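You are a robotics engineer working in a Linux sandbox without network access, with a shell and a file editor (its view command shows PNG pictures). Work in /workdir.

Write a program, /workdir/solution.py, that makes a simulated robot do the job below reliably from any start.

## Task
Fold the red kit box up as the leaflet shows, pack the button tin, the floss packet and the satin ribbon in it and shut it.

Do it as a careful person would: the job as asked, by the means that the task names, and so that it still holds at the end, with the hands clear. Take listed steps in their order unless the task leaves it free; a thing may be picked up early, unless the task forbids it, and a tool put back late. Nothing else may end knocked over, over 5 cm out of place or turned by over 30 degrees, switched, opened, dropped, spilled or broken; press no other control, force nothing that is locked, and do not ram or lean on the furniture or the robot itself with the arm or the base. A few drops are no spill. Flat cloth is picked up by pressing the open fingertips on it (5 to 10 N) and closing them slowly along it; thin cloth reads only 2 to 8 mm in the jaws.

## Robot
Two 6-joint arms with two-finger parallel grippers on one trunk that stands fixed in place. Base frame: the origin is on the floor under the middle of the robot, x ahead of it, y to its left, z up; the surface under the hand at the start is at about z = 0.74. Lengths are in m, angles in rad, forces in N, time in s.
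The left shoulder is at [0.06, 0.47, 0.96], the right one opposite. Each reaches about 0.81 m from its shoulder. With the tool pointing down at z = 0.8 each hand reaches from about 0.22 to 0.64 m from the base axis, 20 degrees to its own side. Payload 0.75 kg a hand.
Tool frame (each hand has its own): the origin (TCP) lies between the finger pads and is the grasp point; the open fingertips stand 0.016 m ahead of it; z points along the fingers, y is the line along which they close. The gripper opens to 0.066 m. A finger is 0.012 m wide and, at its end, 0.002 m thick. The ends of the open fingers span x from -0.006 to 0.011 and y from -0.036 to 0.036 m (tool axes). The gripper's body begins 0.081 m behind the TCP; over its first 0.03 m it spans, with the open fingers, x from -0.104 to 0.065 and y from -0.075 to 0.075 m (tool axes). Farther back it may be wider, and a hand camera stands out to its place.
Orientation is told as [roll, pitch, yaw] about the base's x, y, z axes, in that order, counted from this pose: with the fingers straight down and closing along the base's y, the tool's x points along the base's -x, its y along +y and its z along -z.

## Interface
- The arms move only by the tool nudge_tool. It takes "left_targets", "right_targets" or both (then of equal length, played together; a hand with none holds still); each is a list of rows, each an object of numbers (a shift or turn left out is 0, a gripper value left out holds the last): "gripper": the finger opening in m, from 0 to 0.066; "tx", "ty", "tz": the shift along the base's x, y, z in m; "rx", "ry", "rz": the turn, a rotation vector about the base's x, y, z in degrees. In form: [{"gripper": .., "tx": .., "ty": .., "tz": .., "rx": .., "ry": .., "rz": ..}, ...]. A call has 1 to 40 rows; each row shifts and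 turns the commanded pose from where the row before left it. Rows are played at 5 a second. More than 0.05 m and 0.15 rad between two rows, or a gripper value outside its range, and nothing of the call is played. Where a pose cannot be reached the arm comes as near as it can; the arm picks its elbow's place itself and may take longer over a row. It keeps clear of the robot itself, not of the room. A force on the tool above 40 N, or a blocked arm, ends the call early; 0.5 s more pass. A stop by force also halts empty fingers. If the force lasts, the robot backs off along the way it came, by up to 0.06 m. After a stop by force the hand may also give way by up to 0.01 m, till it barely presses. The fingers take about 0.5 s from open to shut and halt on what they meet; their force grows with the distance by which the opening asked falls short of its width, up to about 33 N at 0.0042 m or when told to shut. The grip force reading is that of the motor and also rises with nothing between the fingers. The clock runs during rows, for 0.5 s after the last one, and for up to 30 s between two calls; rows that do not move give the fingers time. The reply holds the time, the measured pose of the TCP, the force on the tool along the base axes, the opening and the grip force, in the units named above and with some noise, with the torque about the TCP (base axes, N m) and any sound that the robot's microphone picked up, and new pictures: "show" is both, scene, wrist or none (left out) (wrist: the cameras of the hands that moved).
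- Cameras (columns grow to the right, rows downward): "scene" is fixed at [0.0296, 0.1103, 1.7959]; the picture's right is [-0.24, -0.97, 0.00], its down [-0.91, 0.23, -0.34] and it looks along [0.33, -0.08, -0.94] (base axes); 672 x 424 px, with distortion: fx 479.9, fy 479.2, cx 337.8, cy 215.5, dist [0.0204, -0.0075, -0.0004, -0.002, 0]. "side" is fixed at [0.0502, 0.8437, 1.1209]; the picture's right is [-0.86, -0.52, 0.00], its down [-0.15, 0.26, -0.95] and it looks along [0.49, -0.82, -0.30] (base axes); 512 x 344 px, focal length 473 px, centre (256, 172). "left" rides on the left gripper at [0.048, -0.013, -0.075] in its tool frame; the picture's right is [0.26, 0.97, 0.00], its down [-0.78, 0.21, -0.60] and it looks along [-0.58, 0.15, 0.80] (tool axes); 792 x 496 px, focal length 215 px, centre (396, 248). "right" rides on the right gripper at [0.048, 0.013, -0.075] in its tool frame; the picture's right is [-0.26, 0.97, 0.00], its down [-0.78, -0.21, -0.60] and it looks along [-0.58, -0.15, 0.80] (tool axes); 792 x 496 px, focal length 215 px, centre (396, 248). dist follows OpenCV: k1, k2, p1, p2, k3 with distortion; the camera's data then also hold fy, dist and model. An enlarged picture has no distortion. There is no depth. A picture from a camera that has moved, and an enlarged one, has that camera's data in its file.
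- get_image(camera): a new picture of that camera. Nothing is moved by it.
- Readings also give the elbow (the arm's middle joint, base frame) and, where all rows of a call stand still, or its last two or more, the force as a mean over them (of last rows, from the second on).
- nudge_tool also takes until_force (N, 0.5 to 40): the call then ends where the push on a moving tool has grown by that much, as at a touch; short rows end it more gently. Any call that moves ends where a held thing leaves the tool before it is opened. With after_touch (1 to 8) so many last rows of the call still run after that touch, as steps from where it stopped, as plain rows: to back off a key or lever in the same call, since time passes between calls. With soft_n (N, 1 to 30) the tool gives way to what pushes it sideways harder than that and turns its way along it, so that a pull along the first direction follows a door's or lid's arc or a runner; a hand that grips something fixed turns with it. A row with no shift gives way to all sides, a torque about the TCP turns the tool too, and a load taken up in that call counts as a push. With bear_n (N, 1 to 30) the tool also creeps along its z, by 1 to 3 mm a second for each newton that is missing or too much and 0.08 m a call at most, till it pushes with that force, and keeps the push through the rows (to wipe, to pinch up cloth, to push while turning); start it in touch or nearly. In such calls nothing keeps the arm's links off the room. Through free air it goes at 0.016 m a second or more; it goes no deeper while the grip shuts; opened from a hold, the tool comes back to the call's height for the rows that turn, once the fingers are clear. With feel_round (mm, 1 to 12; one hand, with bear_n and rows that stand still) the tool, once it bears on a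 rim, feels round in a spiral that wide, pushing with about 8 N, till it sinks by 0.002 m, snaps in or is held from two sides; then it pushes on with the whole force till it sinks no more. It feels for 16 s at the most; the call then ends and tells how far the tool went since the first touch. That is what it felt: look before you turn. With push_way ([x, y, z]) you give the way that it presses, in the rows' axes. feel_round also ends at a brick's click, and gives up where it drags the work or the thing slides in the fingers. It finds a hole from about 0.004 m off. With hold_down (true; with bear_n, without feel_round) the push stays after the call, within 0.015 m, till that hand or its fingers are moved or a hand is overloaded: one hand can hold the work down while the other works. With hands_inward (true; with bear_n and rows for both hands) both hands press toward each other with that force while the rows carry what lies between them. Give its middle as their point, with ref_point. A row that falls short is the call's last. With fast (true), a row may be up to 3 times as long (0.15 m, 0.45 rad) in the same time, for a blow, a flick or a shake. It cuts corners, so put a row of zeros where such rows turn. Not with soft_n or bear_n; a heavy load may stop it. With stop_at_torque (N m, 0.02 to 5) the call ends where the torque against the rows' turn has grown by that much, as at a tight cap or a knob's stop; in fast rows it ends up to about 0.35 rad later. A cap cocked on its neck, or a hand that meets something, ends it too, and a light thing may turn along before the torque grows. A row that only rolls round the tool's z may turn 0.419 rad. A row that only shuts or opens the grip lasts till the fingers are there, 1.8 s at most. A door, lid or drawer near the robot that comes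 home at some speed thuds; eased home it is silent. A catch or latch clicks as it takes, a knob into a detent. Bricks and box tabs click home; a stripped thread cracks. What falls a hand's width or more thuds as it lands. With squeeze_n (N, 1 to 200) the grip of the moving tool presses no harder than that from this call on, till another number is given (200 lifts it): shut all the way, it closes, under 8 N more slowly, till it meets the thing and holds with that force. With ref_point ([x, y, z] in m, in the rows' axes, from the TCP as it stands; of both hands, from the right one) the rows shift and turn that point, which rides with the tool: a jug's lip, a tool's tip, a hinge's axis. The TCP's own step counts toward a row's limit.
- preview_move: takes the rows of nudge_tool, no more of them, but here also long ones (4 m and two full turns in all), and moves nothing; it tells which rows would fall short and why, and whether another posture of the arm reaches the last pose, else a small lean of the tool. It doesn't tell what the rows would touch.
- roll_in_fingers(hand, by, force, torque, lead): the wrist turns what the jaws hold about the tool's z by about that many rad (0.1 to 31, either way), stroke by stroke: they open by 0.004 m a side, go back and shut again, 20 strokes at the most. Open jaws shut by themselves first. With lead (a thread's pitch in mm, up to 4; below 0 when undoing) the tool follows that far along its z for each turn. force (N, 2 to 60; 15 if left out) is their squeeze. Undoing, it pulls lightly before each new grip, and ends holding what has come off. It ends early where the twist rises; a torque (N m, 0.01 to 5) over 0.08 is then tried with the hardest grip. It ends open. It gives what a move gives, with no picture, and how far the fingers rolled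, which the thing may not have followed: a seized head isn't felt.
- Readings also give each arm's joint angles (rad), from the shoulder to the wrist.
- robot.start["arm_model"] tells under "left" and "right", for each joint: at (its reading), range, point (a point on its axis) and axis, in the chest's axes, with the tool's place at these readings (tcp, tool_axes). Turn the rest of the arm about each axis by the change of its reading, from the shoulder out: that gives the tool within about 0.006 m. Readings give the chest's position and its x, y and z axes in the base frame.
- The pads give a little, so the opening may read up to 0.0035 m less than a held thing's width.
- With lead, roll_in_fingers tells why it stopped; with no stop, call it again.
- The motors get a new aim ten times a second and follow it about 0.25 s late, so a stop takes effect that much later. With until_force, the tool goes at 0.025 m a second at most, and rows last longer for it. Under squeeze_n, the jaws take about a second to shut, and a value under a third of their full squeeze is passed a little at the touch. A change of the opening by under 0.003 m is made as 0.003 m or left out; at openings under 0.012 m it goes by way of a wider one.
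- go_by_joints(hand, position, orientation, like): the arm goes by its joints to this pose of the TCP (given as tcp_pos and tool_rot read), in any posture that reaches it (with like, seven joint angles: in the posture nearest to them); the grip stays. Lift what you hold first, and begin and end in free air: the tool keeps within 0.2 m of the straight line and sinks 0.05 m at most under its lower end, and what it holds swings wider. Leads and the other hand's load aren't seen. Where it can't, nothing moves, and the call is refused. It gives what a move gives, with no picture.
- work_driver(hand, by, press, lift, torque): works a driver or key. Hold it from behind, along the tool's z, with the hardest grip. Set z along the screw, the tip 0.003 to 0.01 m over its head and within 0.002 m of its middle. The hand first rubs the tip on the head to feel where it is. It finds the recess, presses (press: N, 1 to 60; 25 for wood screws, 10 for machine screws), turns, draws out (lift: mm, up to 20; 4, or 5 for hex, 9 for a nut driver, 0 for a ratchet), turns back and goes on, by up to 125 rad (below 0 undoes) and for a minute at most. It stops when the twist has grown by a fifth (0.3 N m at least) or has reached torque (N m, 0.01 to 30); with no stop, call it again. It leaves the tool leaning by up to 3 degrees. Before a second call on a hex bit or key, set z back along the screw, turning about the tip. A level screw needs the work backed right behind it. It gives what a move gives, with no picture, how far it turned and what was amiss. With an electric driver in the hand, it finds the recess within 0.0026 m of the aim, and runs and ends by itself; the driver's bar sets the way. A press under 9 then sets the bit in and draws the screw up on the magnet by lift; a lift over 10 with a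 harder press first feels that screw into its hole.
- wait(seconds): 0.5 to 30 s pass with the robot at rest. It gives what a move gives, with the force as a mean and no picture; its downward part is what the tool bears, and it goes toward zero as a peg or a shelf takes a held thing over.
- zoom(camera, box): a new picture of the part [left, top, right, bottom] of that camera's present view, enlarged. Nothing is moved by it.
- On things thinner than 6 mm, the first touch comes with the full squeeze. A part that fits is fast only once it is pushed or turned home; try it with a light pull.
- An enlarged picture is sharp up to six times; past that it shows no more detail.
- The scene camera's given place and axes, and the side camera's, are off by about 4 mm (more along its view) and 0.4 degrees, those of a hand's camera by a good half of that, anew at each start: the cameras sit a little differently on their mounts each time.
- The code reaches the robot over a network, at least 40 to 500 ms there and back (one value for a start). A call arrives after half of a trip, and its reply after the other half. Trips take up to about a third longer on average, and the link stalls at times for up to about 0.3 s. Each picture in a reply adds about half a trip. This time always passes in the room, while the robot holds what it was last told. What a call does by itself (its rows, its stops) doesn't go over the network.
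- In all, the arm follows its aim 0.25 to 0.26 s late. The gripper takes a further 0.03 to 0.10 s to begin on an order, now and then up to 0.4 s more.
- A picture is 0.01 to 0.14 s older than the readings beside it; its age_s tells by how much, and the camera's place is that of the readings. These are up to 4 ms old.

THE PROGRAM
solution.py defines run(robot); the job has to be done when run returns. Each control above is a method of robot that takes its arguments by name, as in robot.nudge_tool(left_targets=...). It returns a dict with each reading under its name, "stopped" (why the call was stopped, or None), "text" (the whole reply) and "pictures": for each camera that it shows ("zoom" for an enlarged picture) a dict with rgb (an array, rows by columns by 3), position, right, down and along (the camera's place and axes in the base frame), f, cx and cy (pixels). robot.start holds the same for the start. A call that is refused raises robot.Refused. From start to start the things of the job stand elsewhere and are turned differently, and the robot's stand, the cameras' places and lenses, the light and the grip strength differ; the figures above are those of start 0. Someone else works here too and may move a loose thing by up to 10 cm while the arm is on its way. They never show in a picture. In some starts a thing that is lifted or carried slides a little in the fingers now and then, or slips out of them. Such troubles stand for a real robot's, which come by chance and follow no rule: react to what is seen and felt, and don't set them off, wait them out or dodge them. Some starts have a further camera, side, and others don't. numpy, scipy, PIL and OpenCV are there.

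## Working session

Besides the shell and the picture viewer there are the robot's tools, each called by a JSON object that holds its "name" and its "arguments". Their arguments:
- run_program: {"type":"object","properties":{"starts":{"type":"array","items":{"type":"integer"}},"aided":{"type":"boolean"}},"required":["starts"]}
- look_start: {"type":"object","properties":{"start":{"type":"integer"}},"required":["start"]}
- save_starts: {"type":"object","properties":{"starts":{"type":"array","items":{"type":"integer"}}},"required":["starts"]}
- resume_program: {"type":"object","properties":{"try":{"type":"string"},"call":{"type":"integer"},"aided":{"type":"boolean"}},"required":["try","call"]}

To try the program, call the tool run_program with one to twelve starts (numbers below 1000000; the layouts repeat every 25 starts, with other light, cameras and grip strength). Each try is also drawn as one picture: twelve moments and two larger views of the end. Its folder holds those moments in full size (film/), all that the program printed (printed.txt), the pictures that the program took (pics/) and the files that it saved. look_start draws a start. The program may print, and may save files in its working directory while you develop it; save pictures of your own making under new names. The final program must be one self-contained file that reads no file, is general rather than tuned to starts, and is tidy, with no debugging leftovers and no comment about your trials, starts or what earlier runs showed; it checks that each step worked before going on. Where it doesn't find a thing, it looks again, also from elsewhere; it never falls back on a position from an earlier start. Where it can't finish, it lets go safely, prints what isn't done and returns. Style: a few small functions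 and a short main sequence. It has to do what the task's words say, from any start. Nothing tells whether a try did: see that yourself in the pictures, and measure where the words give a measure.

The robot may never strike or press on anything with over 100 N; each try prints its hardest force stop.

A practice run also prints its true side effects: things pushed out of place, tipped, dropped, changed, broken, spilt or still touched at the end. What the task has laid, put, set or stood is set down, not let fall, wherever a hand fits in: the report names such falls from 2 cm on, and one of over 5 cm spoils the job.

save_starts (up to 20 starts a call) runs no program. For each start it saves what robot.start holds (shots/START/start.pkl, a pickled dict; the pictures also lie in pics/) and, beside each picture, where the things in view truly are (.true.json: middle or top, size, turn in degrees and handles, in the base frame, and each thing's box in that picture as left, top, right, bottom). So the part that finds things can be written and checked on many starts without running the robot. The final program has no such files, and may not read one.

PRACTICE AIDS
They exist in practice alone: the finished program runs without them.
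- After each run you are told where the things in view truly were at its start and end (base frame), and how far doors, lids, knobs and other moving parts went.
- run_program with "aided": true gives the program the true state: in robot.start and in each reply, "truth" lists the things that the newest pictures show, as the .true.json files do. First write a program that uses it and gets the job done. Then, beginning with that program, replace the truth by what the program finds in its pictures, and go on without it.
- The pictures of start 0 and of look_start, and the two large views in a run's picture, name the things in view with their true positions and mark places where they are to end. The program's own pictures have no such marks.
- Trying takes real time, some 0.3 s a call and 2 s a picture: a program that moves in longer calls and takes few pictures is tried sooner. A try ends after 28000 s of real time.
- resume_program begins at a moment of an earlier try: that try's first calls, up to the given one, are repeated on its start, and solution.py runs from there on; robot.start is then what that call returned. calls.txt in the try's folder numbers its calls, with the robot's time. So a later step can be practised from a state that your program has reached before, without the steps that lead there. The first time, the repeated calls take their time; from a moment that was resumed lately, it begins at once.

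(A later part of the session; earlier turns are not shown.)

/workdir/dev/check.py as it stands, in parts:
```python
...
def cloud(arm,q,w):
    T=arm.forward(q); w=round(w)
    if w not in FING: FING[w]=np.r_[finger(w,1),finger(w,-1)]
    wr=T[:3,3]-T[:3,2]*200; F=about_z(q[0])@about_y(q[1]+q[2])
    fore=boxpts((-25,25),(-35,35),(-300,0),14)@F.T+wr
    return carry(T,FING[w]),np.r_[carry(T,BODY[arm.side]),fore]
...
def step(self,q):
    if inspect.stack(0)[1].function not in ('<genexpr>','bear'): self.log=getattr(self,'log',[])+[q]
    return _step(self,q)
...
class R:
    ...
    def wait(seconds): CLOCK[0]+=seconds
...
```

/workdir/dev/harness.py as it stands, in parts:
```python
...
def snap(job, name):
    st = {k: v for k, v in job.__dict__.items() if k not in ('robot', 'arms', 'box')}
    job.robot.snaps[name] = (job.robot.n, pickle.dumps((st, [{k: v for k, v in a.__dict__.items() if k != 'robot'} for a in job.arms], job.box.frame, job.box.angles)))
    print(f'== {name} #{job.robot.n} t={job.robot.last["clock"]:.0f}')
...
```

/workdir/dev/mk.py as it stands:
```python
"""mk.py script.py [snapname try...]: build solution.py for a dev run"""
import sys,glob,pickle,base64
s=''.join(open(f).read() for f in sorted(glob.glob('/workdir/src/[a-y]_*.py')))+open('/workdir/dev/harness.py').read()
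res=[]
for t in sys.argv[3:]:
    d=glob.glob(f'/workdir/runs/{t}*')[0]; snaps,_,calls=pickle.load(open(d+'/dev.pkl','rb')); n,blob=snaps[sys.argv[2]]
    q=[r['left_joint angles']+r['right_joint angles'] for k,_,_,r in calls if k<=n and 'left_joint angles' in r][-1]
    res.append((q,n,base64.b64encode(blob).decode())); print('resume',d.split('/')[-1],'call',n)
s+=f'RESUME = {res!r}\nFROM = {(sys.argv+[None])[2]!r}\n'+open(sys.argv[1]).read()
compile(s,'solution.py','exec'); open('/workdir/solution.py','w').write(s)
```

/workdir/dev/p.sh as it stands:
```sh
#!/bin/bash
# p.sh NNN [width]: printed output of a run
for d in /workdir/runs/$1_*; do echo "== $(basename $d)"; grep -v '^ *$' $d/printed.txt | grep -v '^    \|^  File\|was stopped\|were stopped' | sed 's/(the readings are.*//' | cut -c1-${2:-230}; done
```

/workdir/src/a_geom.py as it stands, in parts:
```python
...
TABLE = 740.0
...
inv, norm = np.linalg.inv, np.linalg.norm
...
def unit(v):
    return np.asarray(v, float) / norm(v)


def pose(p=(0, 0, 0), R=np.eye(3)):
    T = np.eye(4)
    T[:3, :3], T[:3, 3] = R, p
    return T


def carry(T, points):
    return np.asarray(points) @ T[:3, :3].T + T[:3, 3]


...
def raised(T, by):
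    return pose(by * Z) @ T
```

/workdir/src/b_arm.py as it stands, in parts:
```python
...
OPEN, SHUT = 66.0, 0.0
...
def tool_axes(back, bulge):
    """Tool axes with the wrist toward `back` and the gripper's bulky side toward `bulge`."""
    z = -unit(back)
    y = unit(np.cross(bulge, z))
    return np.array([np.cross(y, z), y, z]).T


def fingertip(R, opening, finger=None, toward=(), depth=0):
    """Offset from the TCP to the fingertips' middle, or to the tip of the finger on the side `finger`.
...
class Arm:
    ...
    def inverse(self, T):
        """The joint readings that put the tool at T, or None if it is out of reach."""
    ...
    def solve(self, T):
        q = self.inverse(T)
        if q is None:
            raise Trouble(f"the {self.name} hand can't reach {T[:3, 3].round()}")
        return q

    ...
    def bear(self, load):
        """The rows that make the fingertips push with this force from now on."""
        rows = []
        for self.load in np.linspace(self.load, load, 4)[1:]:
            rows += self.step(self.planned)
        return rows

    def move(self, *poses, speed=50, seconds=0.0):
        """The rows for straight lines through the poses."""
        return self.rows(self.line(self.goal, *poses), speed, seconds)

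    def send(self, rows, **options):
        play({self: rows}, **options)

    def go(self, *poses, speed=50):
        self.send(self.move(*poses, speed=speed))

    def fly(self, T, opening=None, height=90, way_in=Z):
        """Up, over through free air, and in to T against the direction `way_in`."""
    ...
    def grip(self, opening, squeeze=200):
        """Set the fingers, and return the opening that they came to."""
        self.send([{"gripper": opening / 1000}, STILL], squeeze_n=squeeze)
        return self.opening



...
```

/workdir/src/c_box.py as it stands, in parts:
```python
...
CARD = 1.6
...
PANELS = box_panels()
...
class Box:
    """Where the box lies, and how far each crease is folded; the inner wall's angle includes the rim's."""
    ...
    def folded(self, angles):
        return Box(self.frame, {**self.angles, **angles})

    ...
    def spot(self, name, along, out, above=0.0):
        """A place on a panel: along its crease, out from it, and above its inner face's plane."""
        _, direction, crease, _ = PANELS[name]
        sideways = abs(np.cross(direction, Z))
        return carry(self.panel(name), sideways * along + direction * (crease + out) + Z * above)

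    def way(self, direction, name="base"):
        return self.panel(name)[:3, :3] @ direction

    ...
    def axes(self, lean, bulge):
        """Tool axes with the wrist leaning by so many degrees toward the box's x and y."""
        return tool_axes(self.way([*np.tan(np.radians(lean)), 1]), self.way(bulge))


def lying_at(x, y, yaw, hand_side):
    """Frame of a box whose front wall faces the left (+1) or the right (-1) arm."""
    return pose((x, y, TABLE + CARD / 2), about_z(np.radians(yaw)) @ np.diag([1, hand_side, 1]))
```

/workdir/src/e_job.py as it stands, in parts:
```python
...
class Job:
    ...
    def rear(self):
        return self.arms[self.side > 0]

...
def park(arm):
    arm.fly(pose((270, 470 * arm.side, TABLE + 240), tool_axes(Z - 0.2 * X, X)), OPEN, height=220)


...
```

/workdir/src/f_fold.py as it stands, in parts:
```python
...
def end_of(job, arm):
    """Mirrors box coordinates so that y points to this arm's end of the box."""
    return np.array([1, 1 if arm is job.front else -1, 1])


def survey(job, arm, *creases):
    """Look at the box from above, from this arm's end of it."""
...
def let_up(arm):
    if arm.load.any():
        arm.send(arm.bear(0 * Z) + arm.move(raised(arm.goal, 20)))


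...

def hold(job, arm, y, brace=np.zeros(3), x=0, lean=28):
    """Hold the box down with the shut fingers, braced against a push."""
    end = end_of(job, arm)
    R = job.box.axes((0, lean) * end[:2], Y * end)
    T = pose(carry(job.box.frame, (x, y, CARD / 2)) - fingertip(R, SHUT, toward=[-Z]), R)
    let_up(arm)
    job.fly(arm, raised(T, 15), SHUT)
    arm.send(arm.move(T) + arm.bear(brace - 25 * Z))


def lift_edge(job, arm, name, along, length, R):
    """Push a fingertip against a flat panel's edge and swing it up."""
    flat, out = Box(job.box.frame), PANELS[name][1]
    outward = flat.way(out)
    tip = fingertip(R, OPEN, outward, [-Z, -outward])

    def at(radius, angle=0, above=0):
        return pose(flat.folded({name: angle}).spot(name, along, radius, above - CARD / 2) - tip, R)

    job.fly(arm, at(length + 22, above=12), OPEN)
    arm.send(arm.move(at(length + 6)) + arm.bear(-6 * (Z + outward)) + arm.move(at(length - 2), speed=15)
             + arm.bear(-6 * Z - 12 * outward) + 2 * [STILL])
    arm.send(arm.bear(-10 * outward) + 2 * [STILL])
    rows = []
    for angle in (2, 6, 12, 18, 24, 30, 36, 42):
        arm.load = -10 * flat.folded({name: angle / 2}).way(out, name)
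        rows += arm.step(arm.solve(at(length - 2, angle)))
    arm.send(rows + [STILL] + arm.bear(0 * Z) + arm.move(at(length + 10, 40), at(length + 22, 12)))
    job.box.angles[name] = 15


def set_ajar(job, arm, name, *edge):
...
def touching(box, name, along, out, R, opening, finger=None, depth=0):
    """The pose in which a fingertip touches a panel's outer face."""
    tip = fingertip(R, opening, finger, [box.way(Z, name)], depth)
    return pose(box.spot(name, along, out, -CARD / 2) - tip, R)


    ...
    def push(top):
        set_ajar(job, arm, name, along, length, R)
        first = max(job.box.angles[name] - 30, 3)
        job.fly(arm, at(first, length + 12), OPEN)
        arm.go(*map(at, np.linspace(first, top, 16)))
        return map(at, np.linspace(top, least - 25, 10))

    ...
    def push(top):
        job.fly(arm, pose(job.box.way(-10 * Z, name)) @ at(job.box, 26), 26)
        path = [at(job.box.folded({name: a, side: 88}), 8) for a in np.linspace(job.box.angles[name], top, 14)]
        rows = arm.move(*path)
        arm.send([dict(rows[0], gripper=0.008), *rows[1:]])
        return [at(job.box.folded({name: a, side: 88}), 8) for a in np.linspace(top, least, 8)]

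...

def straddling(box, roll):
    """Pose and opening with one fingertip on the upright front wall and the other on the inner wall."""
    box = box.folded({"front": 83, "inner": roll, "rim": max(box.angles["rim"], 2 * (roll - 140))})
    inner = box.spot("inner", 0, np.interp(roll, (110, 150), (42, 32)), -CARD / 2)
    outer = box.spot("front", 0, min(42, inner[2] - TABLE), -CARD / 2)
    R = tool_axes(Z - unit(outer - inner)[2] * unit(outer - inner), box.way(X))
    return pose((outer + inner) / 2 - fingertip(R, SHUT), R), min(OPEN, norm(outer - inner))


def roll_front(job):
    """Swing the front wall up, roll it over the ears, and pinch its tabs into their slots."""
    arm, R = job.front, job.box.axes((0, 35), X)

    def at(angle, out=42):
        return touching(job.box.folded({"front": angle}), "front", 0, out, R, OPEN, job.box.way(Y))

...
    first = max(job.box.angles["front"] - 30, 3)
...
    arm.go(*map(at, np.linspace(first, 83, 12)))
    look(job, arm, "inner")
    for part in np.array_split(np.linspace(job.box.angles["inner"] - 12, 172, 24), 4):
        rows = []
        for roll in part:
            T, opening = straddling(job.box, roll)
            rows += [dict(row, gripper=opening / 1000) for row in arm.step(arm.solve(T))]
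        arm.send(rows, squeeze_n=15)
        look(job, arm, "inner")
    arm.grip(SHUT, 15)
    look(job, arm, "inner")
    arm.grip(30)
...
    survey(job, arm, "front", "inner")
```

```bash
cd /workdir && dev/p.sh 033
```

```text
== 033_start6
== resumed #64 t=148
#65 t=151 l fly<fly err[-1.3 -0.7 -0.5] rot[-0.2 -0.3 -0.4] F[-0.2  0.7  2.6] w=0.0
#66 t=153 l hold<fold_side err[-1.3 -0.5 -0.8] rot[ 0.2 -0.1 -0.6] F[-11.9   9.9  30.5] w=0.0
  #68 TRUE (379.0,-47.8,1.5) ns=84 
#69 t=158 r fly<fly err[-0.7 -3.4 -3.1] rot[-0.7  0.7  0.1] F[-12.8  -7.    2. ] w=66.0
#70 t=162 r lift_edge<set_ajar err[ 2.  -2.9 -0.5] rot[-0.1 -0.2 -0.1] F[11.7 -0.8  3.4] w=66.0
#71 t=163 r lift_edge<set_ajar err[ 2.  -2.9 -0.5] rot[-0.1 -0.2 -0.1] F[13.9  0.6 -2.4] w=66.0
#72 t=168 r lift_edge<set_ajar err[0.3 0.5 3. ] rot[ 0.1 -0.1  0.3] F[-13.2  -9.3   1.8] w=66.0
  #74 TRUE (380.0,-48.2,1.2) fs=9 ns=84 
#75 t=171 r fly<fly err[ 4.2 -0.9  1.5] rot[-0.2 -0.1 -0.3] F[-0.8 -0.6  3. ] w=66.0
#76 t=174 r push<crease err[ 6.2 -3.1  1.7] rot[ 0.3 -0.4 -1.1] F[ 9.7  5.2 -2.6] w=66.0
  #77 TRUE (380.0,-48.4,1.2) fs=133 ns=84 
#79 t=193 r crease<fold_flap err[-1.1 -0.4  1.8] rot[-0.  -0.2  0.2] F[-9.  -6.7  1.9] w=66.0
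#80 t=196 r fly<fly err[-1.8  0.4  2.3] rot[ 0.2 -0.2  0.3] F[ 5.7  3.9 -2.1] w=66.0
  #82 TRUE (381.0,-48.4,0.8) fs=79 ns=84 
top 140 15 79.3
#83 t=199 r fly<fly err[0.6 0.9 0.5] rot[ 0.  -0.2  0.2] F[0.5 1.2 3.1] w=66.0
#84 t=202 r push<crease err[ 4.3 -2.6  0.9] rot[ 0.  -0.3 -0.5] F[ 9.1  6.1 -2.6] w=66.0
  #85 TRUE (381.0,-48.4,0.7) fs=136 ns=84 
#87 t=235 r crease<fold_flap err[-1.2 -0.4  0.1] rot[-0.1 -0.1 -0.1] F[-9.  -7.   1.7] w=66.0
#88 t=238 r fly<fly err[1.7 0.6 0.4] rot[0.1 0.  0.3] F[ 6.   4.4 -2.7] w=66.0
  #90 TRUE (381.1,-48.4,0.5) fs=81 ns=84 
top 140 30 81.1
#91 t=242 r fly<fly err[-1.5 -0.2  0.8] rot[-0.1 -0.3 -0. ] F[2.3 0.7 3. ] w=66.0
#92 t=245 r push<crease err[ 8.4 -2.9  4.1] rot[ 0.5 -0.4 -0.9] F[8.5 4.7 1.3] w=66.0
  #93 TRUE (382.0,-48.4,0.4) fs=139 ffe=-2 fbe=-2 ns=84 
#95 t=278 r crease<fold_flap err[ 0.5 -0.2 -0.1] rot[-0.1 -0.   0.1] F[-9.8 -6.4  2.2] w=66.0
#96 t=281 r fly<fly err[-0.  -0.5 -0.9] rot[ 0.1  0.2 -0.1] F[ 6.4  5.  -3.2] w=66.0
  #98 TRUE (382.0,-48.4,0.2) fs=83 ns=84 
top 150 30 83.0
#99 t=284 r fly<fly err[-0.8 -0.2 -0.6] rot[-0.2  0.2 -0.1] F[-2.3 -2.6  2. ] w=66.0
#100 t=287 r push<crease err[ 9.9 -2.4 10.6] rot[ 0.9 -1.1 -1.1] F[ 1.3 -2.   9.4] w=66.0
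  #101 TRUE (382.0,-48.4,0.3) fs=146 ffe=-15 fbe=-15 ns=84 
#103 t=321 r crease<fold_flap err[ 0.9 -1.   2.3] rot[ 0.   0.1 -0.2] F[-9.4 -7.2  1.8] w=66.0
#104 t=324 r fly<fly err[ 0.5  0.2 -0. ] rot[ 0.2 -0.1 -0.4] F[ 6.   4.4 -2.2] w=66.0
  #106 TRUE (382.0,-48.3,-0.0) fs=89 ffe=-13 fbe=-13 ns=84 
top 165 30 89.4
  #108 TRUE (382.0,-48.3,-0.0) fs=89 ffe=-13 fbe=-13 ns=84 
#109 t=337 l let_up<crease err[-2.5  1.  -4.5] rot[0.6 0.2 0.1] F[ 2.9 -3.6 -4.4] w=0.0
  #110 TRUE (382.0,-48.4,0.1) fs=89 ffe=-13 fbe=-13 ns=84 
```

```bash
cd /workdir
sed -i 's/"front": 83, "inner": roll/"front": 85, "inner": roll/; s/np.linspace(first, 83, 12)/np.linspace(first, 85, 12)/' src/f_fold.py
cat > dev/s11.py <<'EOF'
look = truth_look
def script(job):
    VERB[0] = 0
    roll_front(job); snap(job, 'roll')
EOF
python3 dev/mk.py dev/s11.py roll 032_start6
```

```text
resume 032_start6 call 174
```

{"name": "resume_program", "arguments": {"try": "032_start6", "call": 174, "aided": true}}

```text
start 6: the program ran to its end; ended at 436 s after 23 calls; force stops 0; side effects: kit box is still touched; picture: runs/034_start6/film.png
truly, at the start (base frame, m): red kit box middle [0.443, -0.066, 0.741], turned 5.0 degrees; button tin middle [0.654, 0.322, 0.749], turned 73.0 degrees; red kit box inside top [0.443, -0.065, 0.742], turned 5.0 degrees; floss packet middle [0.349, 0.343, 0.749], turned 29.0 degrees; satin ribbon middle [0.47, -0.402, 0.749], turned 156.0 degrees; red kit box lid middle [0.424, 0.151, 0.741], turned to 0.0 degrees (shut 90.0, open 0.0); red kit box left front ear middle [0.346, -0.186, 0.741], turned to -0.0 degrees (shut 90.0, open 0.0); red kit box left lid wing middle [0.326, 0.146, 0.741], turned to 0.0 degrees (shut 90.0, open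 0.0); red kit box front wall middle [0.452, -0.177, 0.741], turned to -0.0 degrees (shut 90.0, open 0.0); red kit box lid flap middle [0.415, 0.253, 0.741], turned to 0.0 degrees (shut 90.0, open 0.0); red kit box wall top middle [0.454, -0.205, 0.741], turned to -0.0 degrees (shut 90.0, open 0.0); red kit box inner wall middle [0.457, -0.233, 0.741], turned to -0.0 degrees (shut 90.0, open 0.0); red kit box left side middle [0.336, -0.075, 0.741], turned to -0.0 degrees (shut 90.0, open 0.0); red kit box back wall middle [0.433, 0.044, 0.741], turned to -0.0 degrees (shut 90.0, open 0.0); red kit box right lid wing middle [0.522, 0.163, 0.741], turned to 0.0 degrees (shut 90.0, open 0.0); red kit box left back ear middle [0.327, 0.034, 0.741], turned to 0.0 degrees (shut 90.0, open 0.0)
truly, at the end (base frame, m): red kit box middle [0.389, 0.025, 0.741], turned 3.0 degrees; button tin middle [0.654, 0.322, 0.749], turned 73.0 degrees; red kit box inside top [0.389, 0.026, 0.742], turned 3.0 degrees; floss packet middle [0.344, 0.389, 0.749], turned 2.0 degrees; satin ribbon middle [0.47, -0.402, 0.749], turned 156.0 degrees; red kit box back wall middle [0.383, 0.135, 0.741], turned to 0.0 degrees (shut 90.0, open 0.0); red kit box inner wall middle [0.395, -0.074, 0.801], turned to 79.8 degrees (shut 90.0, open 0.0); red kit box wall top middle [0.396, -0.093, 0.784], turned to 12.7 degrees (shut 90.0, open 0.0); red kit box right back ear middle [0.466, 0.14, 0.767], turned to -0.7 degrees (shut 90.0, open 0.0); red kit box left back ear middle [0.299, 0.13, 0.767], turned to -0.6 degrees (shut 90.0, open 0.0); red kit box front wall middle [0.395, -0.076, 0.761], turned to 50.9 degrees (shut 90.0, open 0.0); red kit box right side middle [0.472, 0.03, 0.767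], turned to 85.0 degrees (shut 90.0, open 0.0); red kit box left side middle [0.306, 0.02, 0.767], turned to 84.7 degrees (shut 90.0, open 0.0); red kit box left front ear middle [0.34, -0.064, 0.769], turned to 83.6 degrees (shut 90.0, open 0.0); red kit box lid middle [0.376, 0.242, 0.741], turned to -0.0 degrees (shut 90.0, open 0.0); red kit box right lid wing middle [0.474, 0.252, 0.741], turned to 0.1 degrees (shut 90.0, open 0.0)
truly, parts that move: red kit box lid turns from 90 (shut) to 0 (open) degrees: 0 at the start, 0 to 0 on the way, -0 at the end; red kit box left front ear turns from 90 (shut) to 0 (open) degrees: -0 at the start, -0 to 102.4 on the way, 83.6 at the end; red kit box left lid wing turns from 90 (shut) to 0 (open) degrees: 0 at the start, 0 to 0 on the way, 0 at the end; red kit box front wall turns from 90 (shut) to 0 (open) degrees: -0 at the start, -0 to 91.5 on the way, 50.9 at the end; red kit box lid flap turns from 90 (shut) to 0 (open) degrees: 0 at the start, 0 to 0 on the way, 0 at the end; red kit box wall top turns from 90 (shut) to 0 (open) degrees: -0 at the start, -0 to 31.3 on the way, 12.7 at the end; red kit box inner wall turns from 90 (shut) to 0 (open) degrees: -0 at the start, -0 to 129.3 on the way, 79.8 at the end; red kit box left side turns from 90 (shut) to 0 (open) degrees: -0 at the start, -0 to 87.4 on the way, 84.7 at the end
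```

```bash
cd /workdir && dev/p.sh 034; python3 dev/post.py 034 114 300 | cut -c1-120
```

```text
== 034_start6
== resumed #174 t=409
  #178 TRUE (391.5,23.5,2.9) front=80 inner=81 fs=82 ffe=84 ns=82 nfe=88 
  #181 TRUE (391.5,23.5,2.9) front=84 rim=2 inner=92 fs=82 ffe=84 ns=82 nfe=88 
  #184 TRUE (391.5,23.3,2.9) front=89 rim=4 inner=110 fs=84 ffe=84 ns=84 nfe=89 
  #187 TRUE (391.5,23.3,2.9) front=90 rim=13 inner=132 fs=85 ffe=84 ns=85 nfe=90 
  #190 TRUE (391.5,23.3,2.9) front=90 rim=22 inner=146 fs=86 ffe=84 ns=86 nfe=90 
  #193 TRUE (391.5,23.0,2.9) front=90 rim=31 inner=159 fs=87 ffe=84 ns=87 nfe=90 
  #197 TRUE (391.5,22.8,2.9) front=51 rim=13 inner=92 fs=85 ffe=84 ns=85 nfe=84 
== roll #197 t=435
175 r 21 tips [  1.5 105.6  66. ] [  1.5 160.3  27.7] F [ 0.1 -1.6  3.2] w=66.0 
176 r 11 tips [ 2.8 38.2 82.9] [ 2.8 93.  44.7] F [-5.   6.5  2.6] w=66.0 
179 r 6 tips [ 2.5 48.3 62.4] [ 2.4 90.7 43.8] F [-5.9  6.7  2.8] w=45.5 
182 r 6 tips [ 1.3 50.5 46.9] [ 1.4 87.  46.8] F [-6.1  7.7  1.7] w=35.7 
185 r 6 tips [ 1.6 60.2 39.3] [ 1.6 85.5 39.7] F [ 4.4 -6.6  9.5] w=24.5 
188 r 6 tips [ 1.6 67.3 37.2] [ 1.7 86.1 38. ] F [-7.8  8.  11.7] w=18.0 
191 r 2 tips [ 1.7 71.3 34.9] [ 1.7 86.1 35.6] F [-7.1  7.   8.8] w=14.0 
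194 r 2 tips [ 2.9 62.2 29.5] [ 2.9 93.2 31.1] F [ 0.9 -1.9  2.7] w=30.2 
195 r 20 tips [ 18.  131.2  97. ] [-12.7 131.1  94.3] F [ 5.9 -4.8 -3. ] w=30.0 
```

```bash
cd /workdir && python3 - <<'EOF'
p='src/f_fold.py'; s=open(p).read()
s=s.replace('''    arm.grip(SHUT, 15)
    look(job, arm, "inner")
''','''    for k in range(4):
        arm.grip(SHUT)
        job.robot.wait(seconds=2)
        look(job, arm, "inner")
        if k == 1:
            arm.send(arm.bear(-15 * Z))
    arm.send(arm.bear(0 * Z))
''').replace("172, 24), 4)","172, 24), 1)")
open(p,'w').write(s)
EOF
python3 dev/mk.py dev/s11.py roll 032_start6
```

```text
resume 032_start6 call 174
```

{"name": "resume_program", "arguments": {"try": "032_start6", "call": 174, "aided": true}}

```text
start 6: the program ran to its end; ended at 449 s after 29 calls; force stops 0; side effects: kit box is still touched; picture: runs/035_start6/film.png
truly, at the start (base frame, m): red kit box middle [0.443, -0.066, 0.741], turned 5.0 degrees; button tin middle [0.654, 0.322, 0.749], turned 73.0 degrees; red kit box inside top [0.443, -0.065, 0.742], turned 5.0 degrees; floss packet middle [0.349, 0.343, 0.749], turned 29.0 degrees; satin ribbon middle [0.47, -0.402, 0.749], turned 156.0 degrees; red kit box lid middle [0.424, 0.151, 0.741], turned to 0.0 degrees (shut 90.0, open 0.0); red kit box left front ear middle [0.346, -0.186, 0.741], turned to -0.0 degrees (shut 90.0, open 0.0); red kit box left lid wing middle [0.326, 0.146, 0.741], turned to 0.0 degrees (shut 90.0, open 0.0); red kit box front wall middle [0.452, -0.177, 0.741], turned to -0.0 degrees (shut 90.0, open 0.0); red kit box lid flap middle [0.415, 0.253, 0.741], turned to 0.0 degrees (shut 90.0, open 0.0); red kit box wall top middle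 [0.454, -0.205, 0.741], turned to -0.0 degrees (shut 90.0, open 0.0); red kit box inner wall middle [0.457, -0.233, 0.741], turned to -0.0 degrees (shut 90.0, open 0.0); red kit box left side middle [0.336, -0.075, 0.741], turned to -0.0 degrees (shut 90.0, open 0.0); red kit box back wall middle [0.433, 0.044, 0.741], turned to -0.0 degrees (shut 90.0, open 0.0); red kit box right lid wing middle [0.522, 0.163, 0.741], turned to 0.0 degrees (shut 90.0, open 0.0); red kit box left back ear middle [0.327, 0.034, 0.741], turned to 0.0 degrees (shut 90.0, open 0.0)
truly, at the end (base frame, m): red kit box middle [0.39, 0.025, 0.741], turned 4.0 degrees; button tin middle [0.654, 0.322, 0.749], turned 73.0 degrees; red kit box inside top [0.39, 0.026, 0.742], turned 4.0 degrees; floss packet middle [0.344, 0.389, 0.749], turned 2.0 degrees; satin ribbon middle [0.47, -0.402, 0.749], turned 156.0 degrees; red kit box back wall middle [0.383, 0.136, 0.741], turned to 0.0 degrees (shut 90.0, open 0.0); red kit box wall top middle [0.397, -0.092, 0.784], turned to 28.8 degrees (shut 90.0, open 0.0); red kit box inner wall middle [0.396, -0.069, 0.795], turned to 80.0 degrees (shut 90.0, open 0.0); red kit box right back ear middle [0.466, 0.14, 0.767], turned to -0.7 degrees (shut 90.0, open 0.0); red kit box left back ear middle [0.299, 0.13, 0.767], turned to -0.6 degrees (shut 90.0, open 0.0); red kit box front wall middle [0.396, -0.076, 0.761], turned to 51.0 degrees (shut 90.0, open 0.0); red kit box right side middle [0.473, 0.03, 0.767], turned to 85.0 degrees (shut 90.0, open 0.0); red kit box left side middle [0.307, 0.02, 0.767], turned to 84.7 degrees (shut 90.0, open 0.0); red kit box left front ear middle [0.341, -0.063, 0.769], turned to 83.7 degrees (shut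 90.0, open 0.0); red kit box lid middle [0.376, 0.243, 0.741], turned to -0.0 degrees (shut 90.0, open 0.0); red kit box right lid wing middle [0.474, 0.252, 0.741], turned to 0.1 degrees (shut 90.0, open 0.0)
truly, parts that move: red kit box lid turns from 90 (shut) to 0 (open) degrees: 0 at the start, 0 to 0 on the way, -0 at the end; red kit box left front ear turns from 90 (shut) to 0 (open) degrees: -0 at the start, -0 to 90.4 on the way, 83.7 at the end; red kit box left lid wing turns from 90 (shut) to 0 (open) degrees: 0 at the start, 0 to 0 on the way, 0 at the end; red kit box front wall turns from 90 (shut) to 0 (open) degrees: -0 at the start, -0 to 90.5 on the way, 51 at the end; red kit box lid flap turns from 90 (shut) to 0 (open) degrees: 0 at the start, 0 to 0 on the way, 0 at the end; red kit box wall top turns from 90 (shut) to 0 (open) degrees: -0 at the start, -0 to 54.7 on the way, 28.8 at the end; red kit box inner wall turns from 90 (shut) to 0 (open) degrees: -0 at the start, -0 to 127.7 on the way, 80 at the end; red kit box left side turns from 90 (shut) to 0 (open) degrees: -0 at the start, -0 to 88.2 on the way, 84.7 at the end
```

```bash
cd /workdir && dev/p.sh 035; python3 dev/post.py 035 114 300 | cut -c1-120
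```

```text
== 035_start6
== resumed #174 t=409
  #178 TRUE (391.5,23.4,2.9) front=80 inner=81 fs=82 ffe=84 ns=82 nfe=88 
  #181 TRUE (391.5,23.5,2.9) front=90 rim=14 inner=134 fs=85 ffe=84 ns=85 nfe=90 
  #185 TRUE (392.2,23.5,3.1) front=90 rim=43 inner=170 fs=88 ffe=84 ns=88 nfe=90 
  #189 TRUE (392.4,23.5,3.1) front=90 rim=53 inner=179 fs=88 ffe=84 ns=88 nfe=90 
  #194 TRUE (392.5,23.5,3.2) front=90 rim=54 inner=180 fs=88 ffe=84 ns=88 nfe=90 
  #198 TRUE (392.5,23.5,3.2) front=90 rim=55 inner=180 fs=88 ffe=84 ns=88 nfe=90 
  #203 TRUE (392.5,23.5,3.2) front=51 rim=29 inner=109 fs=85 ffe=84 ns=85 nfe=84 
== roll #203 t=449
175 r 21 tips [  1.5 105.6  66. ] [  1.5 160.3  27.7] F [ 0.1 -1.6  3.2] w=66.0 
176 r 11 tips [ 2.4 39.3 82. ] [ 2.4 94.1 43.8] F [-5.1  6.2  2.4] w=66.0 
179 r 24 tips [ 2.2 62.8 40.1] [ 2.3 85.6 40.9] F [-7.3  7.2 13.4] w=22.0 
182 r 2 tips [ 2.7 68.6 38. ] [ 2.7 85.7 38.9] F [-1.5  2.7 13.4] w=16.3 
186 r 2 tips [ 2.6 77.2 36.8] [ 2.5 85.2 37.2] F [-6.4  8.  12.9] w=7.3 
190 r 3 tips [ 1.9 79.3 35.2] [ 1.8 85.3 35.6] F [-3.5  5.5 26.5] w=5.3 
191 r 2 tips [ 1.9 79.3 35.2] [ 1.8 85.3 35.6] F [-2.7  6.2 26.3] w=5.3 
195 r 2 tips [ 1.9 79.2 35.2] [ 1.8 85.5 35.6] F [-3.3  5.2 28.2] w=5.5 
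199 r 3 tips [ 2.3 78.8 35.9] [ 2.2 84.9 36.3] F [-2.5  4.7 14.6] w=5.3 
200 r 2 tips [ 2.3 62.9 30.3] [ 2.  94.2 31.9] F [ 1.4 -1.5  3.3] w=30.5 
201 r 20 tips [ 17.4 131.1  98.5] [-13.4 131.   95.6] F [ 7.  -4.9 -2.5] w=30.2 
```

```bash
cd /workdir && python3 - <<'EOF'
p='src/f_fold.py'; s=open(p).read()
a=s.index('def hold('); b=s.index('def lift_edge')
s=s[:a]+'''def press(job, arm, spot, R, load):
    """Set the shut fingers on a spot of the box and keep pushing."""
    T = pose(carry(job.box.frame, spot) - fingertip(R, SHUT, toward=[-Z]), R)
    let_up(arm)
    job.fly(arm, raised(T, 15), SHUT)
    arm.send(arm.move(T) + arm.bear(load))


def hold(job, arm, y, brace=np.zeros(3), lean=28):
    """Hold the box down on the table, braced against a push."""
    end = end_of(job, arm)
    press(job, arm, (0, y, CARD / 2), job.box.axes((0, lean) * end[:2], Y * end), brace - 25 * Z)


'''+s[b:]
s=s[:s.index('def straddling')]+'''def straddling(box, roll):
    """Pose and opening with one fingertip on the upright front wall and the other on the inner wall."""
    box = box.folded({"front": 85, "inner": roll, "rim": max(box.angles["rim"], roll - 125)})
    inner = box.spot("inner", 45, np.interp(roll, (110, 150), (42, 36)), -CARD / 2)
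    outer = box.spot("front", 45, min(42, inner[2] - TABLE), -CARD / 2)
    R = tool_axes(Z - unit(outer - inner)[2] * unit(outer - inner), box.way(X))
    return pose((outer + inner) / 2 - fingertip(R, SHUT), R), min(OPEN, norm(outer - inner))


def roll_front(job):
    """Swing the front wall up, roll it over the ears, and pinch its tabs into their slots."""
    arm, R = job.front, job.box.axes((0, 35), X)

    def at(angle, out=42, along=0):
        return touching(job.box.folded({"front": angle}), "front", along, out, R, OPEN, job.box.way(Y))

    set_ajar(job, arm, "front", 0, 58, job.box.axes((0, 15), X))
    first = max(job.box.angles["front"] - 30, 3)
    job.fly(arm, at(first, 80), OPEN)
    arm.go(*map(at, np.linspace(first, 80, 12)), at(85, along=45))
    look(job, arm, "inner")
    rows = []
    for roll in np.linspace(job.box.angles["inner"] - 12, 172, 24):
        T, opening = straddling(job.box, roll)
        rows += [dict(row, gripper=opening / 1000) for row in arm.step(arm.solve(T))]
    arm.send(rows, squeeze_n=15)
    arm.grip(SHUT)
    job.robot.wait(seconds=3)
    look(job, arm, "inner")
    arm.grip(12)
    look(job, arm, "inner")
    press(job, job.rear, (-55, 82, 56), job.box.axes((-28, -5), -Y), -22 * Z)
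    for k in range(2):
        job.robot.wait(seconds=2)
        look(job, arm, "inner")
    arm.grip(SHUT, 15)
    look(job, arm, "inner")
    arm.grip(SHUT)
    look(job, arm, "inner")
    let_up(job.rear)
    park(job.rear)
    arm.grip(30)
    job.box.angles.update(front=90, rim=90, inner=180)
    survey(job, arm, "front", "inner")
'''
open(p,'w').write(s)
EOF
cat > /tmp/w/s1.py <<'EOF'
job.box=Box(lying_at(390,-25*SIDE,0,SIDE),{**dict.fromkeys(PANELS,0.),'far side':82,'near side':83,'far front ear':74,'near front ear':74,'front':50,'inner':80})
QUIET[0]=True
for a in job.arms: park(a)
hold(job,job.rear,-60)
QUIET[0]=False
roll_front(job)
EOF
python3 dev/check.py 1 /tmp/w/s1.py | cut -c1-150;  python3 dev/mk.py dev/s11.py roll 032_start6
```

```text
fly<fly<roll_front                     F n16 q2<0.55 q4 1.0 q5 0.59..1.16 q6 0.2 |  | fing inner 2
go<roll_front                          F n15 q2<0.71 q4 1.0 q5 0.56..0.70 q6 0.2 |  | fing inner 0
roll_front                             F n25 q2<1.00 q4 1.1 q5 0.67..1.30 q6 0.9 | hand 46 | body inner 24 fing inner 0
let_up<press<roll_front                L n 8 q2<0.66 q4 0.8 q5 0.54..0.57 q6 1.7 | table 43 hand 45 |
resume 032_start6 call 174Traceback (most recent call last):
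  File "/workdir/dev/check.py", line 66, in <module>
    exec(open(sys.argv[2]).read()); print('clock',round(CLOCK[0]))
    ~~~~^^^^^^^^^^^^^^^^^^^^^^^^^^
  File "<string>", line 6, in <module>
  File "/workdir/src/f_fold.py", line 206, in roll_front
    press(job, job.rear, (-55, 82, 56), job.box.axes((-28, -5), -Y), -22 * Z)
    ~~~~~^^^^^^^^^^^^^^^^^^^^^^^^^^^^^^^^^^^^^^^^^^^^^^^^^^^^^^^^^^^^^^^^^^^^
  File "/workdir/src/f_fold.py", line 51, in press
    job.fly(arm, raised(T, 15), SHUT)
    ~~~~~~~^^^^^^^^^^^^^^^^^^^^^^^^^^
  File "/workdir/src/e_job.py", line 27, in fly
    arm.fly(T, opening, max(30, self.box.corners()[:, 2].max() - TABLE) + 45)
    ~~~~~~~^^^^^^^^^^^^^^^^^^^^^^^^^^^^^^^^^^^^^^^^^^^^^^^^^^^^^^^^^^^^^^^^^^
  File "/workdir/src/b_arm.py", line 158, in fly
    over = list(np.linspace(up[-1], self.solve(above), 30)[1:])
                                    ~~~~~~~~~~^^^^^^^
  File "/workdir/src/b_arm.py", line 84, in solve
    raise Trouble(f"the {self.name} hand can't reach {T[:3, 3].round()}")
Trouble: the right hand can't reach [328.  54. 869.]
```

```bash
cd /workdir && cat > /tmp/w/s2.py <<'EOF'
job.box=Box(lying_at(390,-25*SIDE,0,SIDE))
F,L=job.front,job.rear
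T,_=straddling(job.box,172); qF=F.solve(T); tree=cKDTree(np.concatenate(cloud(F,qF,12)))
for b,bn in ((-Y,'-Y'),(Y,'Y'),(-X-Y,'-X-Y'),(-X,'-X')):
  for lean in ((-28,-5),(-20,-5),(-20,-12),(-28,-12),(-12,-12),(-12,-20)):
    R=job.box.axes(lean,b); T=pose(carry(job.box.frame,(-55,82,56))-fingertip(R,SHUT,toward=[-Z]),R)
    q=L.inverse(T); q2=L.inverse(raised(T,60))
    print(bn,lean,q,q2 is not None, None if q is None else tree.query(np.concatenate(cloud(L,q,0)))[0].min().round())
EOF
python3 dev/check.py 1 /tmp/w/s2.py
```

```text
-Y (-28, -5) None False None
-Y (-20, -5) [ 1.19  0.86  1.08 -0.35  1.01  2.91] True 34.0
-Y (-20, -12) [ 1.17  0.79  1.24 -0.33  0.81  2.9 ] True 33.0
-Y (-28, -12) None False None
-Y (-12, -12) [ 1.12  0.81  1.17 -0.12  0.89  2.74] True 21.0
-Y (-12, -20) [ 1.1   0.74  1.34 -0.03  0.67  2.65] True 20.0
Y (-28, -5) [ 1.24  0.86  1.13 -0.53  0.97 -0.08] True 41.0
Y (-20, -5) [ 1.2   0.88  1.06 -0.34  1.03 -0.24] True 34.0
Y (-20, -12) [ 1.18  0.8   1.22 -0.32  0.83 -0.24] True 33.0
Y (-28, -12) [ 1.23  0.79  1.27 -0.55  0.79 -0.06] True 40.0
Y (-12, -12) [ 1.13  0.82  1.15 -0.12  0.9  -0.4 ] True 22.0
Y (-12, -20) [ 1.1   0.75  1.32 -0.04  0.68 -0.48] True 10.0
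-X-Y (-28, -5) [ 1.24  0.85  1.15 -0.53  0.96 -2.47] True 37.0
-X-Y (-20, -5) [ 1.2   0.86  1.08 -0.35  1.01 -2.6 ] True 29.0
-X-Y (-20, -12) [ 1.18  0.78  1.24 -0.33  0.82 -2.58] True 28.0
-X-Y (-28, -12) [ 1.23  0.78  1.3  -0.56  0.78 -2.41] True 37.0
-X-Y (-12, -12) [ 1.13  0.81  1.17 -0.12  0.89 -2.74] True 20.0
-X-Y (-12, -20) [ 1.1   0.74  1.34 -0.04  0.67 -2.78] True 19.0
-X (-28, -5) [ 1.25  0.85  1.14 -0.53  0.97 -1.61] True 38.0
-X (-20, -5) [ 1.2   0.87  1.08 -0.34  1.02 -1.77] True 28.0
-X (-20, -12) [ 1.18  0.79  1.24 -0.33  0.82 -1.74] True 25.0
-X (-28, -12) [ 1.23  0.78  1.29 -0.55  0.79 -1.52] True 36.0
-X (-12, -12) [ 1.13  0.81  1.16 -0.12  0.89 -1.93] True 17.0
-X (-12, -20) [ 1.1   0.74  1.33 -0.04  0.67 -1.98] True 15.0
clock 0
```

```bash
cd /workdir && sed -i 's/job.box.axes((-28, -5), -Y)/job.box.axes((-26, -4), Y)/' src/f_fold.py && python3 dev/check.py 1 /tmp/w/s1.py | cut -c1-150;  python3 dev/mk.py dev/s11.py roll 032_start6
```

```text
fly<fly<roll_front                     F n16 q2<0.55 q4 1.0 q5 0.59..1.16 q6 0.2 |  | fing inner 2
go<roll_front                          F n15 q2<0.71 q4 1.0 q5 0.56..0.70 q6 0.2 |  | fing inner 0
roll_front                             F n25 q2<1.00 q4 1.1 q5 0.67..1.30 q6 0.9 | hand 46 | body inner 24 fing inner 0
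let_up<press<roll_front                L n 8 q2<0.66 q4 0.8 q5 0.54..0.57 q6 1.7 | table 43 hand 45 |
fly<fly<press<roll_front               L n39 q2<0.85 q4 0.7 q5 0.58..1.11 q6 1.9 | hand 1 slab 59 | fing inner 1
press<roll_front                       L n 7 q2<0.88 q4 0.5 q5 1.01..1.03 q6 0.1 | hand 32 slab 52 | fing inner 1
let_up<roll_front                      L n 8 q2<0.87 q4 0.5 q5 1.02..1.05 q6 0.1 | hand 23 slab 55 | fing inner 0
fly<park<roll_front                    L n25 q2<0.84 q4 0.5 q5 1.06..1.36 q6 0.3 | hand 1 | fing inner 1
fly<fly<survey<roll_front              F n21 q2<0.99 q4 0.6 q5 0.60..1.42 q6 1.8 |  | fing far front ear 1
clock 69
resume 032_start6 call 174
```

{"name": "resume_program", "arguments": {"try": "032_start6", "call": 174, "aided": true}}

```text
start 6: the program ran to its end; ended at 453 s after 33 calls; force stops 0; side effects: kit box front is still touched; kit box inner is still touched; picture: runs/036_start6/film.png
truly, at the start (base frame, m): red kit box middle [0.443, -0.066, 0.741], turned 5.0 degrees; button tin middle [0.654, 0.322, 0.749], turned 73.0 degrees; red kit box inside top [0.443, -0.065, 0.742], turned 5.0 degrees; floss packet middle [0.349, 0.343, 0.749], turned 29.0 degrees; satin ribbon middle [0.47, -0.402, 0.749], turned 156.0 degrees; red kit box lid middle [0.424, 0.151, 0.741], turned to 0.0 degrees (shut 90.0, open 0.0); red kit box left front ear middle [0.346, -0.186, 0.741], turned to -0.0 degrees (shut 90.0, open 0.0); red kit box left lid wing middle [0.326, 0.146, 0.741], turned to 0.0 degrees (shut 90.0, open 0.0); red kit box front wall middle [0.452, -0.177, 0.741], turned to -0.0 degrees (shut 90.0, open 0.0); red kit box lid flap middle [0.415, 0.253, 0.741], turned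 to 0.0 degrees (shut 90.0, open 0.0); red kit box wall top middle [0.454, -0.205, 0.741], turned to -0.0 degrees (shut 90.0, open 0.0); red kit box inner wall middle [0.457, -0.233, 0.741], turned to -0.0 degrees (shut 90.0, open 0.0); red kit box left side middle [0.336, -0.075, 0.741], turned to -0.0 degrees (shut 90.0, open 0.0); red kit box back wall middle [0.433, 0.044, 0.741], turned to -0.0 degrees (shut 90.0, open 0.0); red kit box right lid wing middle [0.522, 0.163, 0.741], turned to 0.0 degrees (shut 90.0, open 0.0); red kit box left back ear middle [0.327, 0.034, 0.741], turned to 0.0 degrees (shut 90.0, open 0.0)
truly, at the end (base frame, m): red kit box middle [0.389, 0.016, 0.742], turned 3.0 degrees; button tin middle [0.654, 0.322, 0.749], turned 73.0 degrees; red kit box inside top [0.389, 0.017, 0.742], turned 3.0 degrees; floss packet middle [0.344, 0.389, 0.749], turned 2.0 degrees; satin ribbon middle [0.47, -0.402, 0.749], turned 156.0 degrees; red kit box inner wall middle [0.393, -0.051, 0.778], turned to 107.1 degrees (shut 90.0, open 0.0); red kit box wall top middle [0.394, -0.068, 0.796], turned to 36.6 degrees (shut 90.0, open 0.0); red kit box front wall middle [0.394, -0.069, 0.768], turned to 88.1 degrees (shut 90.0, open 0.0); red kit box right side middle [0.471, 0.021, 0.768], turned to 88.2 degrees (shut 90.0, open 0.0); red kit box left side middle [0.307, 0.012, 0.768], turned to 88.1 degrees (shut 90.0, open 0.0); red kit box left front ear middle [0.341, -0.069, 0.769], turned to 89.5 degrees (shut 90.0, open 0.0); red kit box left back ear middle [0.301, 0.122, 0.767], turned to -0.6 degrees (shut 90.0, open 0.0); red kit box back wall middle [0.383, 0.127, 0.741], turned to 0.3 degrees (shut 90.0, open 0.0); red kit box right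 back ear middle [0.466, 0.13, 0.767], turned to -0.7 degrees (shut 90.0, open 0.0); red kit box lid middle [0.378, 0.234, 0.741], turned to -0.0 degrees (shut 90.0, open 0.0); red kit box left lid wing middle [0.28, 0.232, 0.741], turned to 0.1 degrees (shut 90.0, open 0.0)
truly, parts that move: red kit box lid turns from 90 (shut) to 0 (open) degrees: 0 at the start, 0 to 0 on the way, -0 at the end; red kit box left front ear turns from 90 (shut) to 0 (open) degrees: -0 at the start, -0 to 90.4 on the way, 89.5 at the end; red kit box left lid wing turns from 90 (shut) to 0 (open) degrees: 0 at the start, 0 to 0.1 on the way, 0.1 at the end; red kit box front wall turns from 90 (shut) to 0 (open) degrees: -0 at the start, -0 to 90.5 on the way, 88.1 at the end; red kit box lid flap turns from 90 (shut) to 0 (open) degrees: 0 at the start, 0 to 0 on the way, 0 at the end; red kit box wall top turns from 90 (shut) to 0 (open) degrees: -0 at the start, -0 to 54.1 on the way, 36.6 at the end; red kit box inner wall turns from 90 (shut) to 0 (open) degrees: -0 at the start, -0 to 126.1 on the way, 107.1 at the end; red kit box left side turns from 90 (shut) to 0 (open) degrees: -0 at the start, -0 to 88.2 on the way, 88.1 at the end
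```

```bash
cd /workdir && dev/p.sh 036; python3 dev/post.py 036 114 300 | cut -c1-120
```

```text
== 036_start6
== resumed #174 t=409
  #178 TRUE (391.8,23.4,3.0) front=81 inner=81 fs=82 ffe=84 ns=82 nfe=88 
  #183 TRUE (392.5,23.5,3.4) front=90 rim=54 inner=179 fs=88 ffe=84 ns=88 nfe=90 
  #186 TRUE (392.5,23.3,3.4) front=90 rim=43 inner=169 fs=88 ffe=84 ns=88 nfe=90 
  #192 TRUE (392.5,24.5,3.5) front=90 rim=44 inner=170 fs=88 ffe=84 ns=88 nfe=90 
  #195 TRUE (392.5,24.5,3.5) front=90 rim=44 inner=171 fs=88 ffe=84 ns=88 nfe=90 
  #198 TRUE (392.2,25.5,3.4) front=90 rim=54 inner=180 fs=88 ffe=84 ns=88 nfe=90 
  #201 TRUE (392.2,25.5,3.4) front=90 rim=54 inner=179 fs=88 ffe=84 ns=88 nfe=90 
  #207 TRUE (391.5,14.5,2.6) front=88 rim=37 inner=144 fs=88 ffe=84 ns=88 nfe=90 
== roll #207 t=453
175 r 21 tips [  1.5 105.6  66. ] [  1.5 160.3  27.7] F [ 0.1 -1.6  3.2] w=66.0 
176 r 15 tips [45.3 37.6 80.1] [45.1 92.5 42. ] F [-8.2  5.9  2. ] w=66.0 
179 r 24 tips [46.8 62.8 35.5] [46.9 85.8 36.4] F [-8.9  7.9 11.3] w=22.2 
180 r 2 tips [47.2 68.5 35.7] [47.2 84.4 36.5] F [-1.1  1.6 11.1] w=15.2 
184 r 2 tips [46.6 74.3 28.1] [46.5 85.8 28.7] F [ 3.2 -1.9  4.7] w=10.7 
187 l 7 tips [  1.2 -63.9  21. ] F [ 4.1  4.6 -4.4] w=0.0 
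188 l 37 tips [-37.1  12.1  71. ] F [-5.1 -8.5  1. ] w=0.0 
189 l 9 tips [-37.1  12.1  71. ] F [-4.2 -7.9  0.4] w=0.0 
196 r 2 tips [45.8 78.  26.8] [45.7 84.3 27.2] F [-5.2  5.1  3.3] w=5.5 
199 r 2 tips [46.2 79.  26.8] [46.1 85.2 27.2] F [-5.2  5.9  4. ] w=5.5 
202 l 7 tips [-29.9  25.8  86. ] F [-0.4 -1.6 -4.4] w=0.0 
203 l 24 tips [-29.3  26.8  87.2] F [-0.  -1.  -3.6] w=0.0 
204 r 2 tips [46.3 66.8 25. ] [46.  97.3 26.8] F [-4.4  4.8  2.3] w=29.7 
205 r 21 tips [44.2 69.1 26.1] [43.9 99.5 28.3] F [ 3.4 -4.2 -3.1] w=29.7 
```

```bash
cd /workdir && python3 - <<'EOF'
p='src/f_fold.py'; s=open(p).read()
s=s.replace('''    press(job, job.rear, (-55, 82, 56), job.box.axes((-26, -4), Y), -22 * Z)
''','''    R = job.box.axes((-26, -4), Y)
    T = pose(carry(job.box.frame, (-55, 82, 56)) - fingertip(R, SHUT, toward=[-Z]), R)
    aside = pose(job.box.way((0, -220, 30))) @ T
    let_up(job.rear)
    job.rear.go(pose(job.box.way((0, -60, 50))) @ job.rear.goal, speed=100)
    job.fly(job.rear, aside)
    job.rear.go(raised(T, 20), speed=100)
    job.rear.send(job.rear.move(T) + job.rear.bear(-22 * Z))
''').replace("    park(job.rear)\n","    job.rear.go(aside, speed=100)\n")
open(p,'w').write(s)
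EOF
python3 dev/check.py 1 /tmp/w/s1.py | cut -c1-150;  python3 dev/mk.py dev/s11.py roll 032_start6
```

```text
fly<fly<roll_front                     F n16 q2<0.55 q4 1.0 q5 0.59..1.16 q6 0.2 |  | fing inner 2
go<roll_front                          F n15 q2<0.71 q4 1.0 q5 0.56..0.70 q6 0.2 |  | fing inner 0
roll_front                             F n25 q2<1.00 q4 1.1 q5 0.67..1.30 q6 0.9 | hand 46 | body inner 24 fing inner 0
let_up<roll_front                      L n 8 q2<0.66 q4 0.8 q5 0.54..0.57 q6 1.7 | table 43 hand 45 |
go<roll_front                          L n 6 q2<0.61 q4 0.7 q5 0.57..0.65 q6 1.7 | hand 49 |
fly<fly<roll_front                     L n37 q2<0.41 q4 0.7 q5 0.58..0.75 q6 1.7 |  |
go<roll_front                          L n14 q2<0.85 q4 0.7 q5 0.59..1.05 q6 0.1 | hand 23 | fing inner 2
roll_front                             L n 8 q2<0.88 q4 0.5 q5 1.01..1.04 q6 0.1 | hand 27 slab 52 | fing inner 1
let_up<roll_front                      L n 8 q2<0.87 q4 0.5 q5 1.02..1.05 q6 0.1 | hand 23 slab 55 | fing inner 0
go<roll_front                          L n14 q2<0.82 q4 0.7 q5 0.58..1.03 q6 0.1 | hand 25 | fing inner 5
fly<fly<survey<roll_front              F n21 q2<0.99 q4 0.6 q5 0.60..1.42 q6 1.8 |  | fing far front ear 1
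clock 72
resume 032_start6 call 174
```

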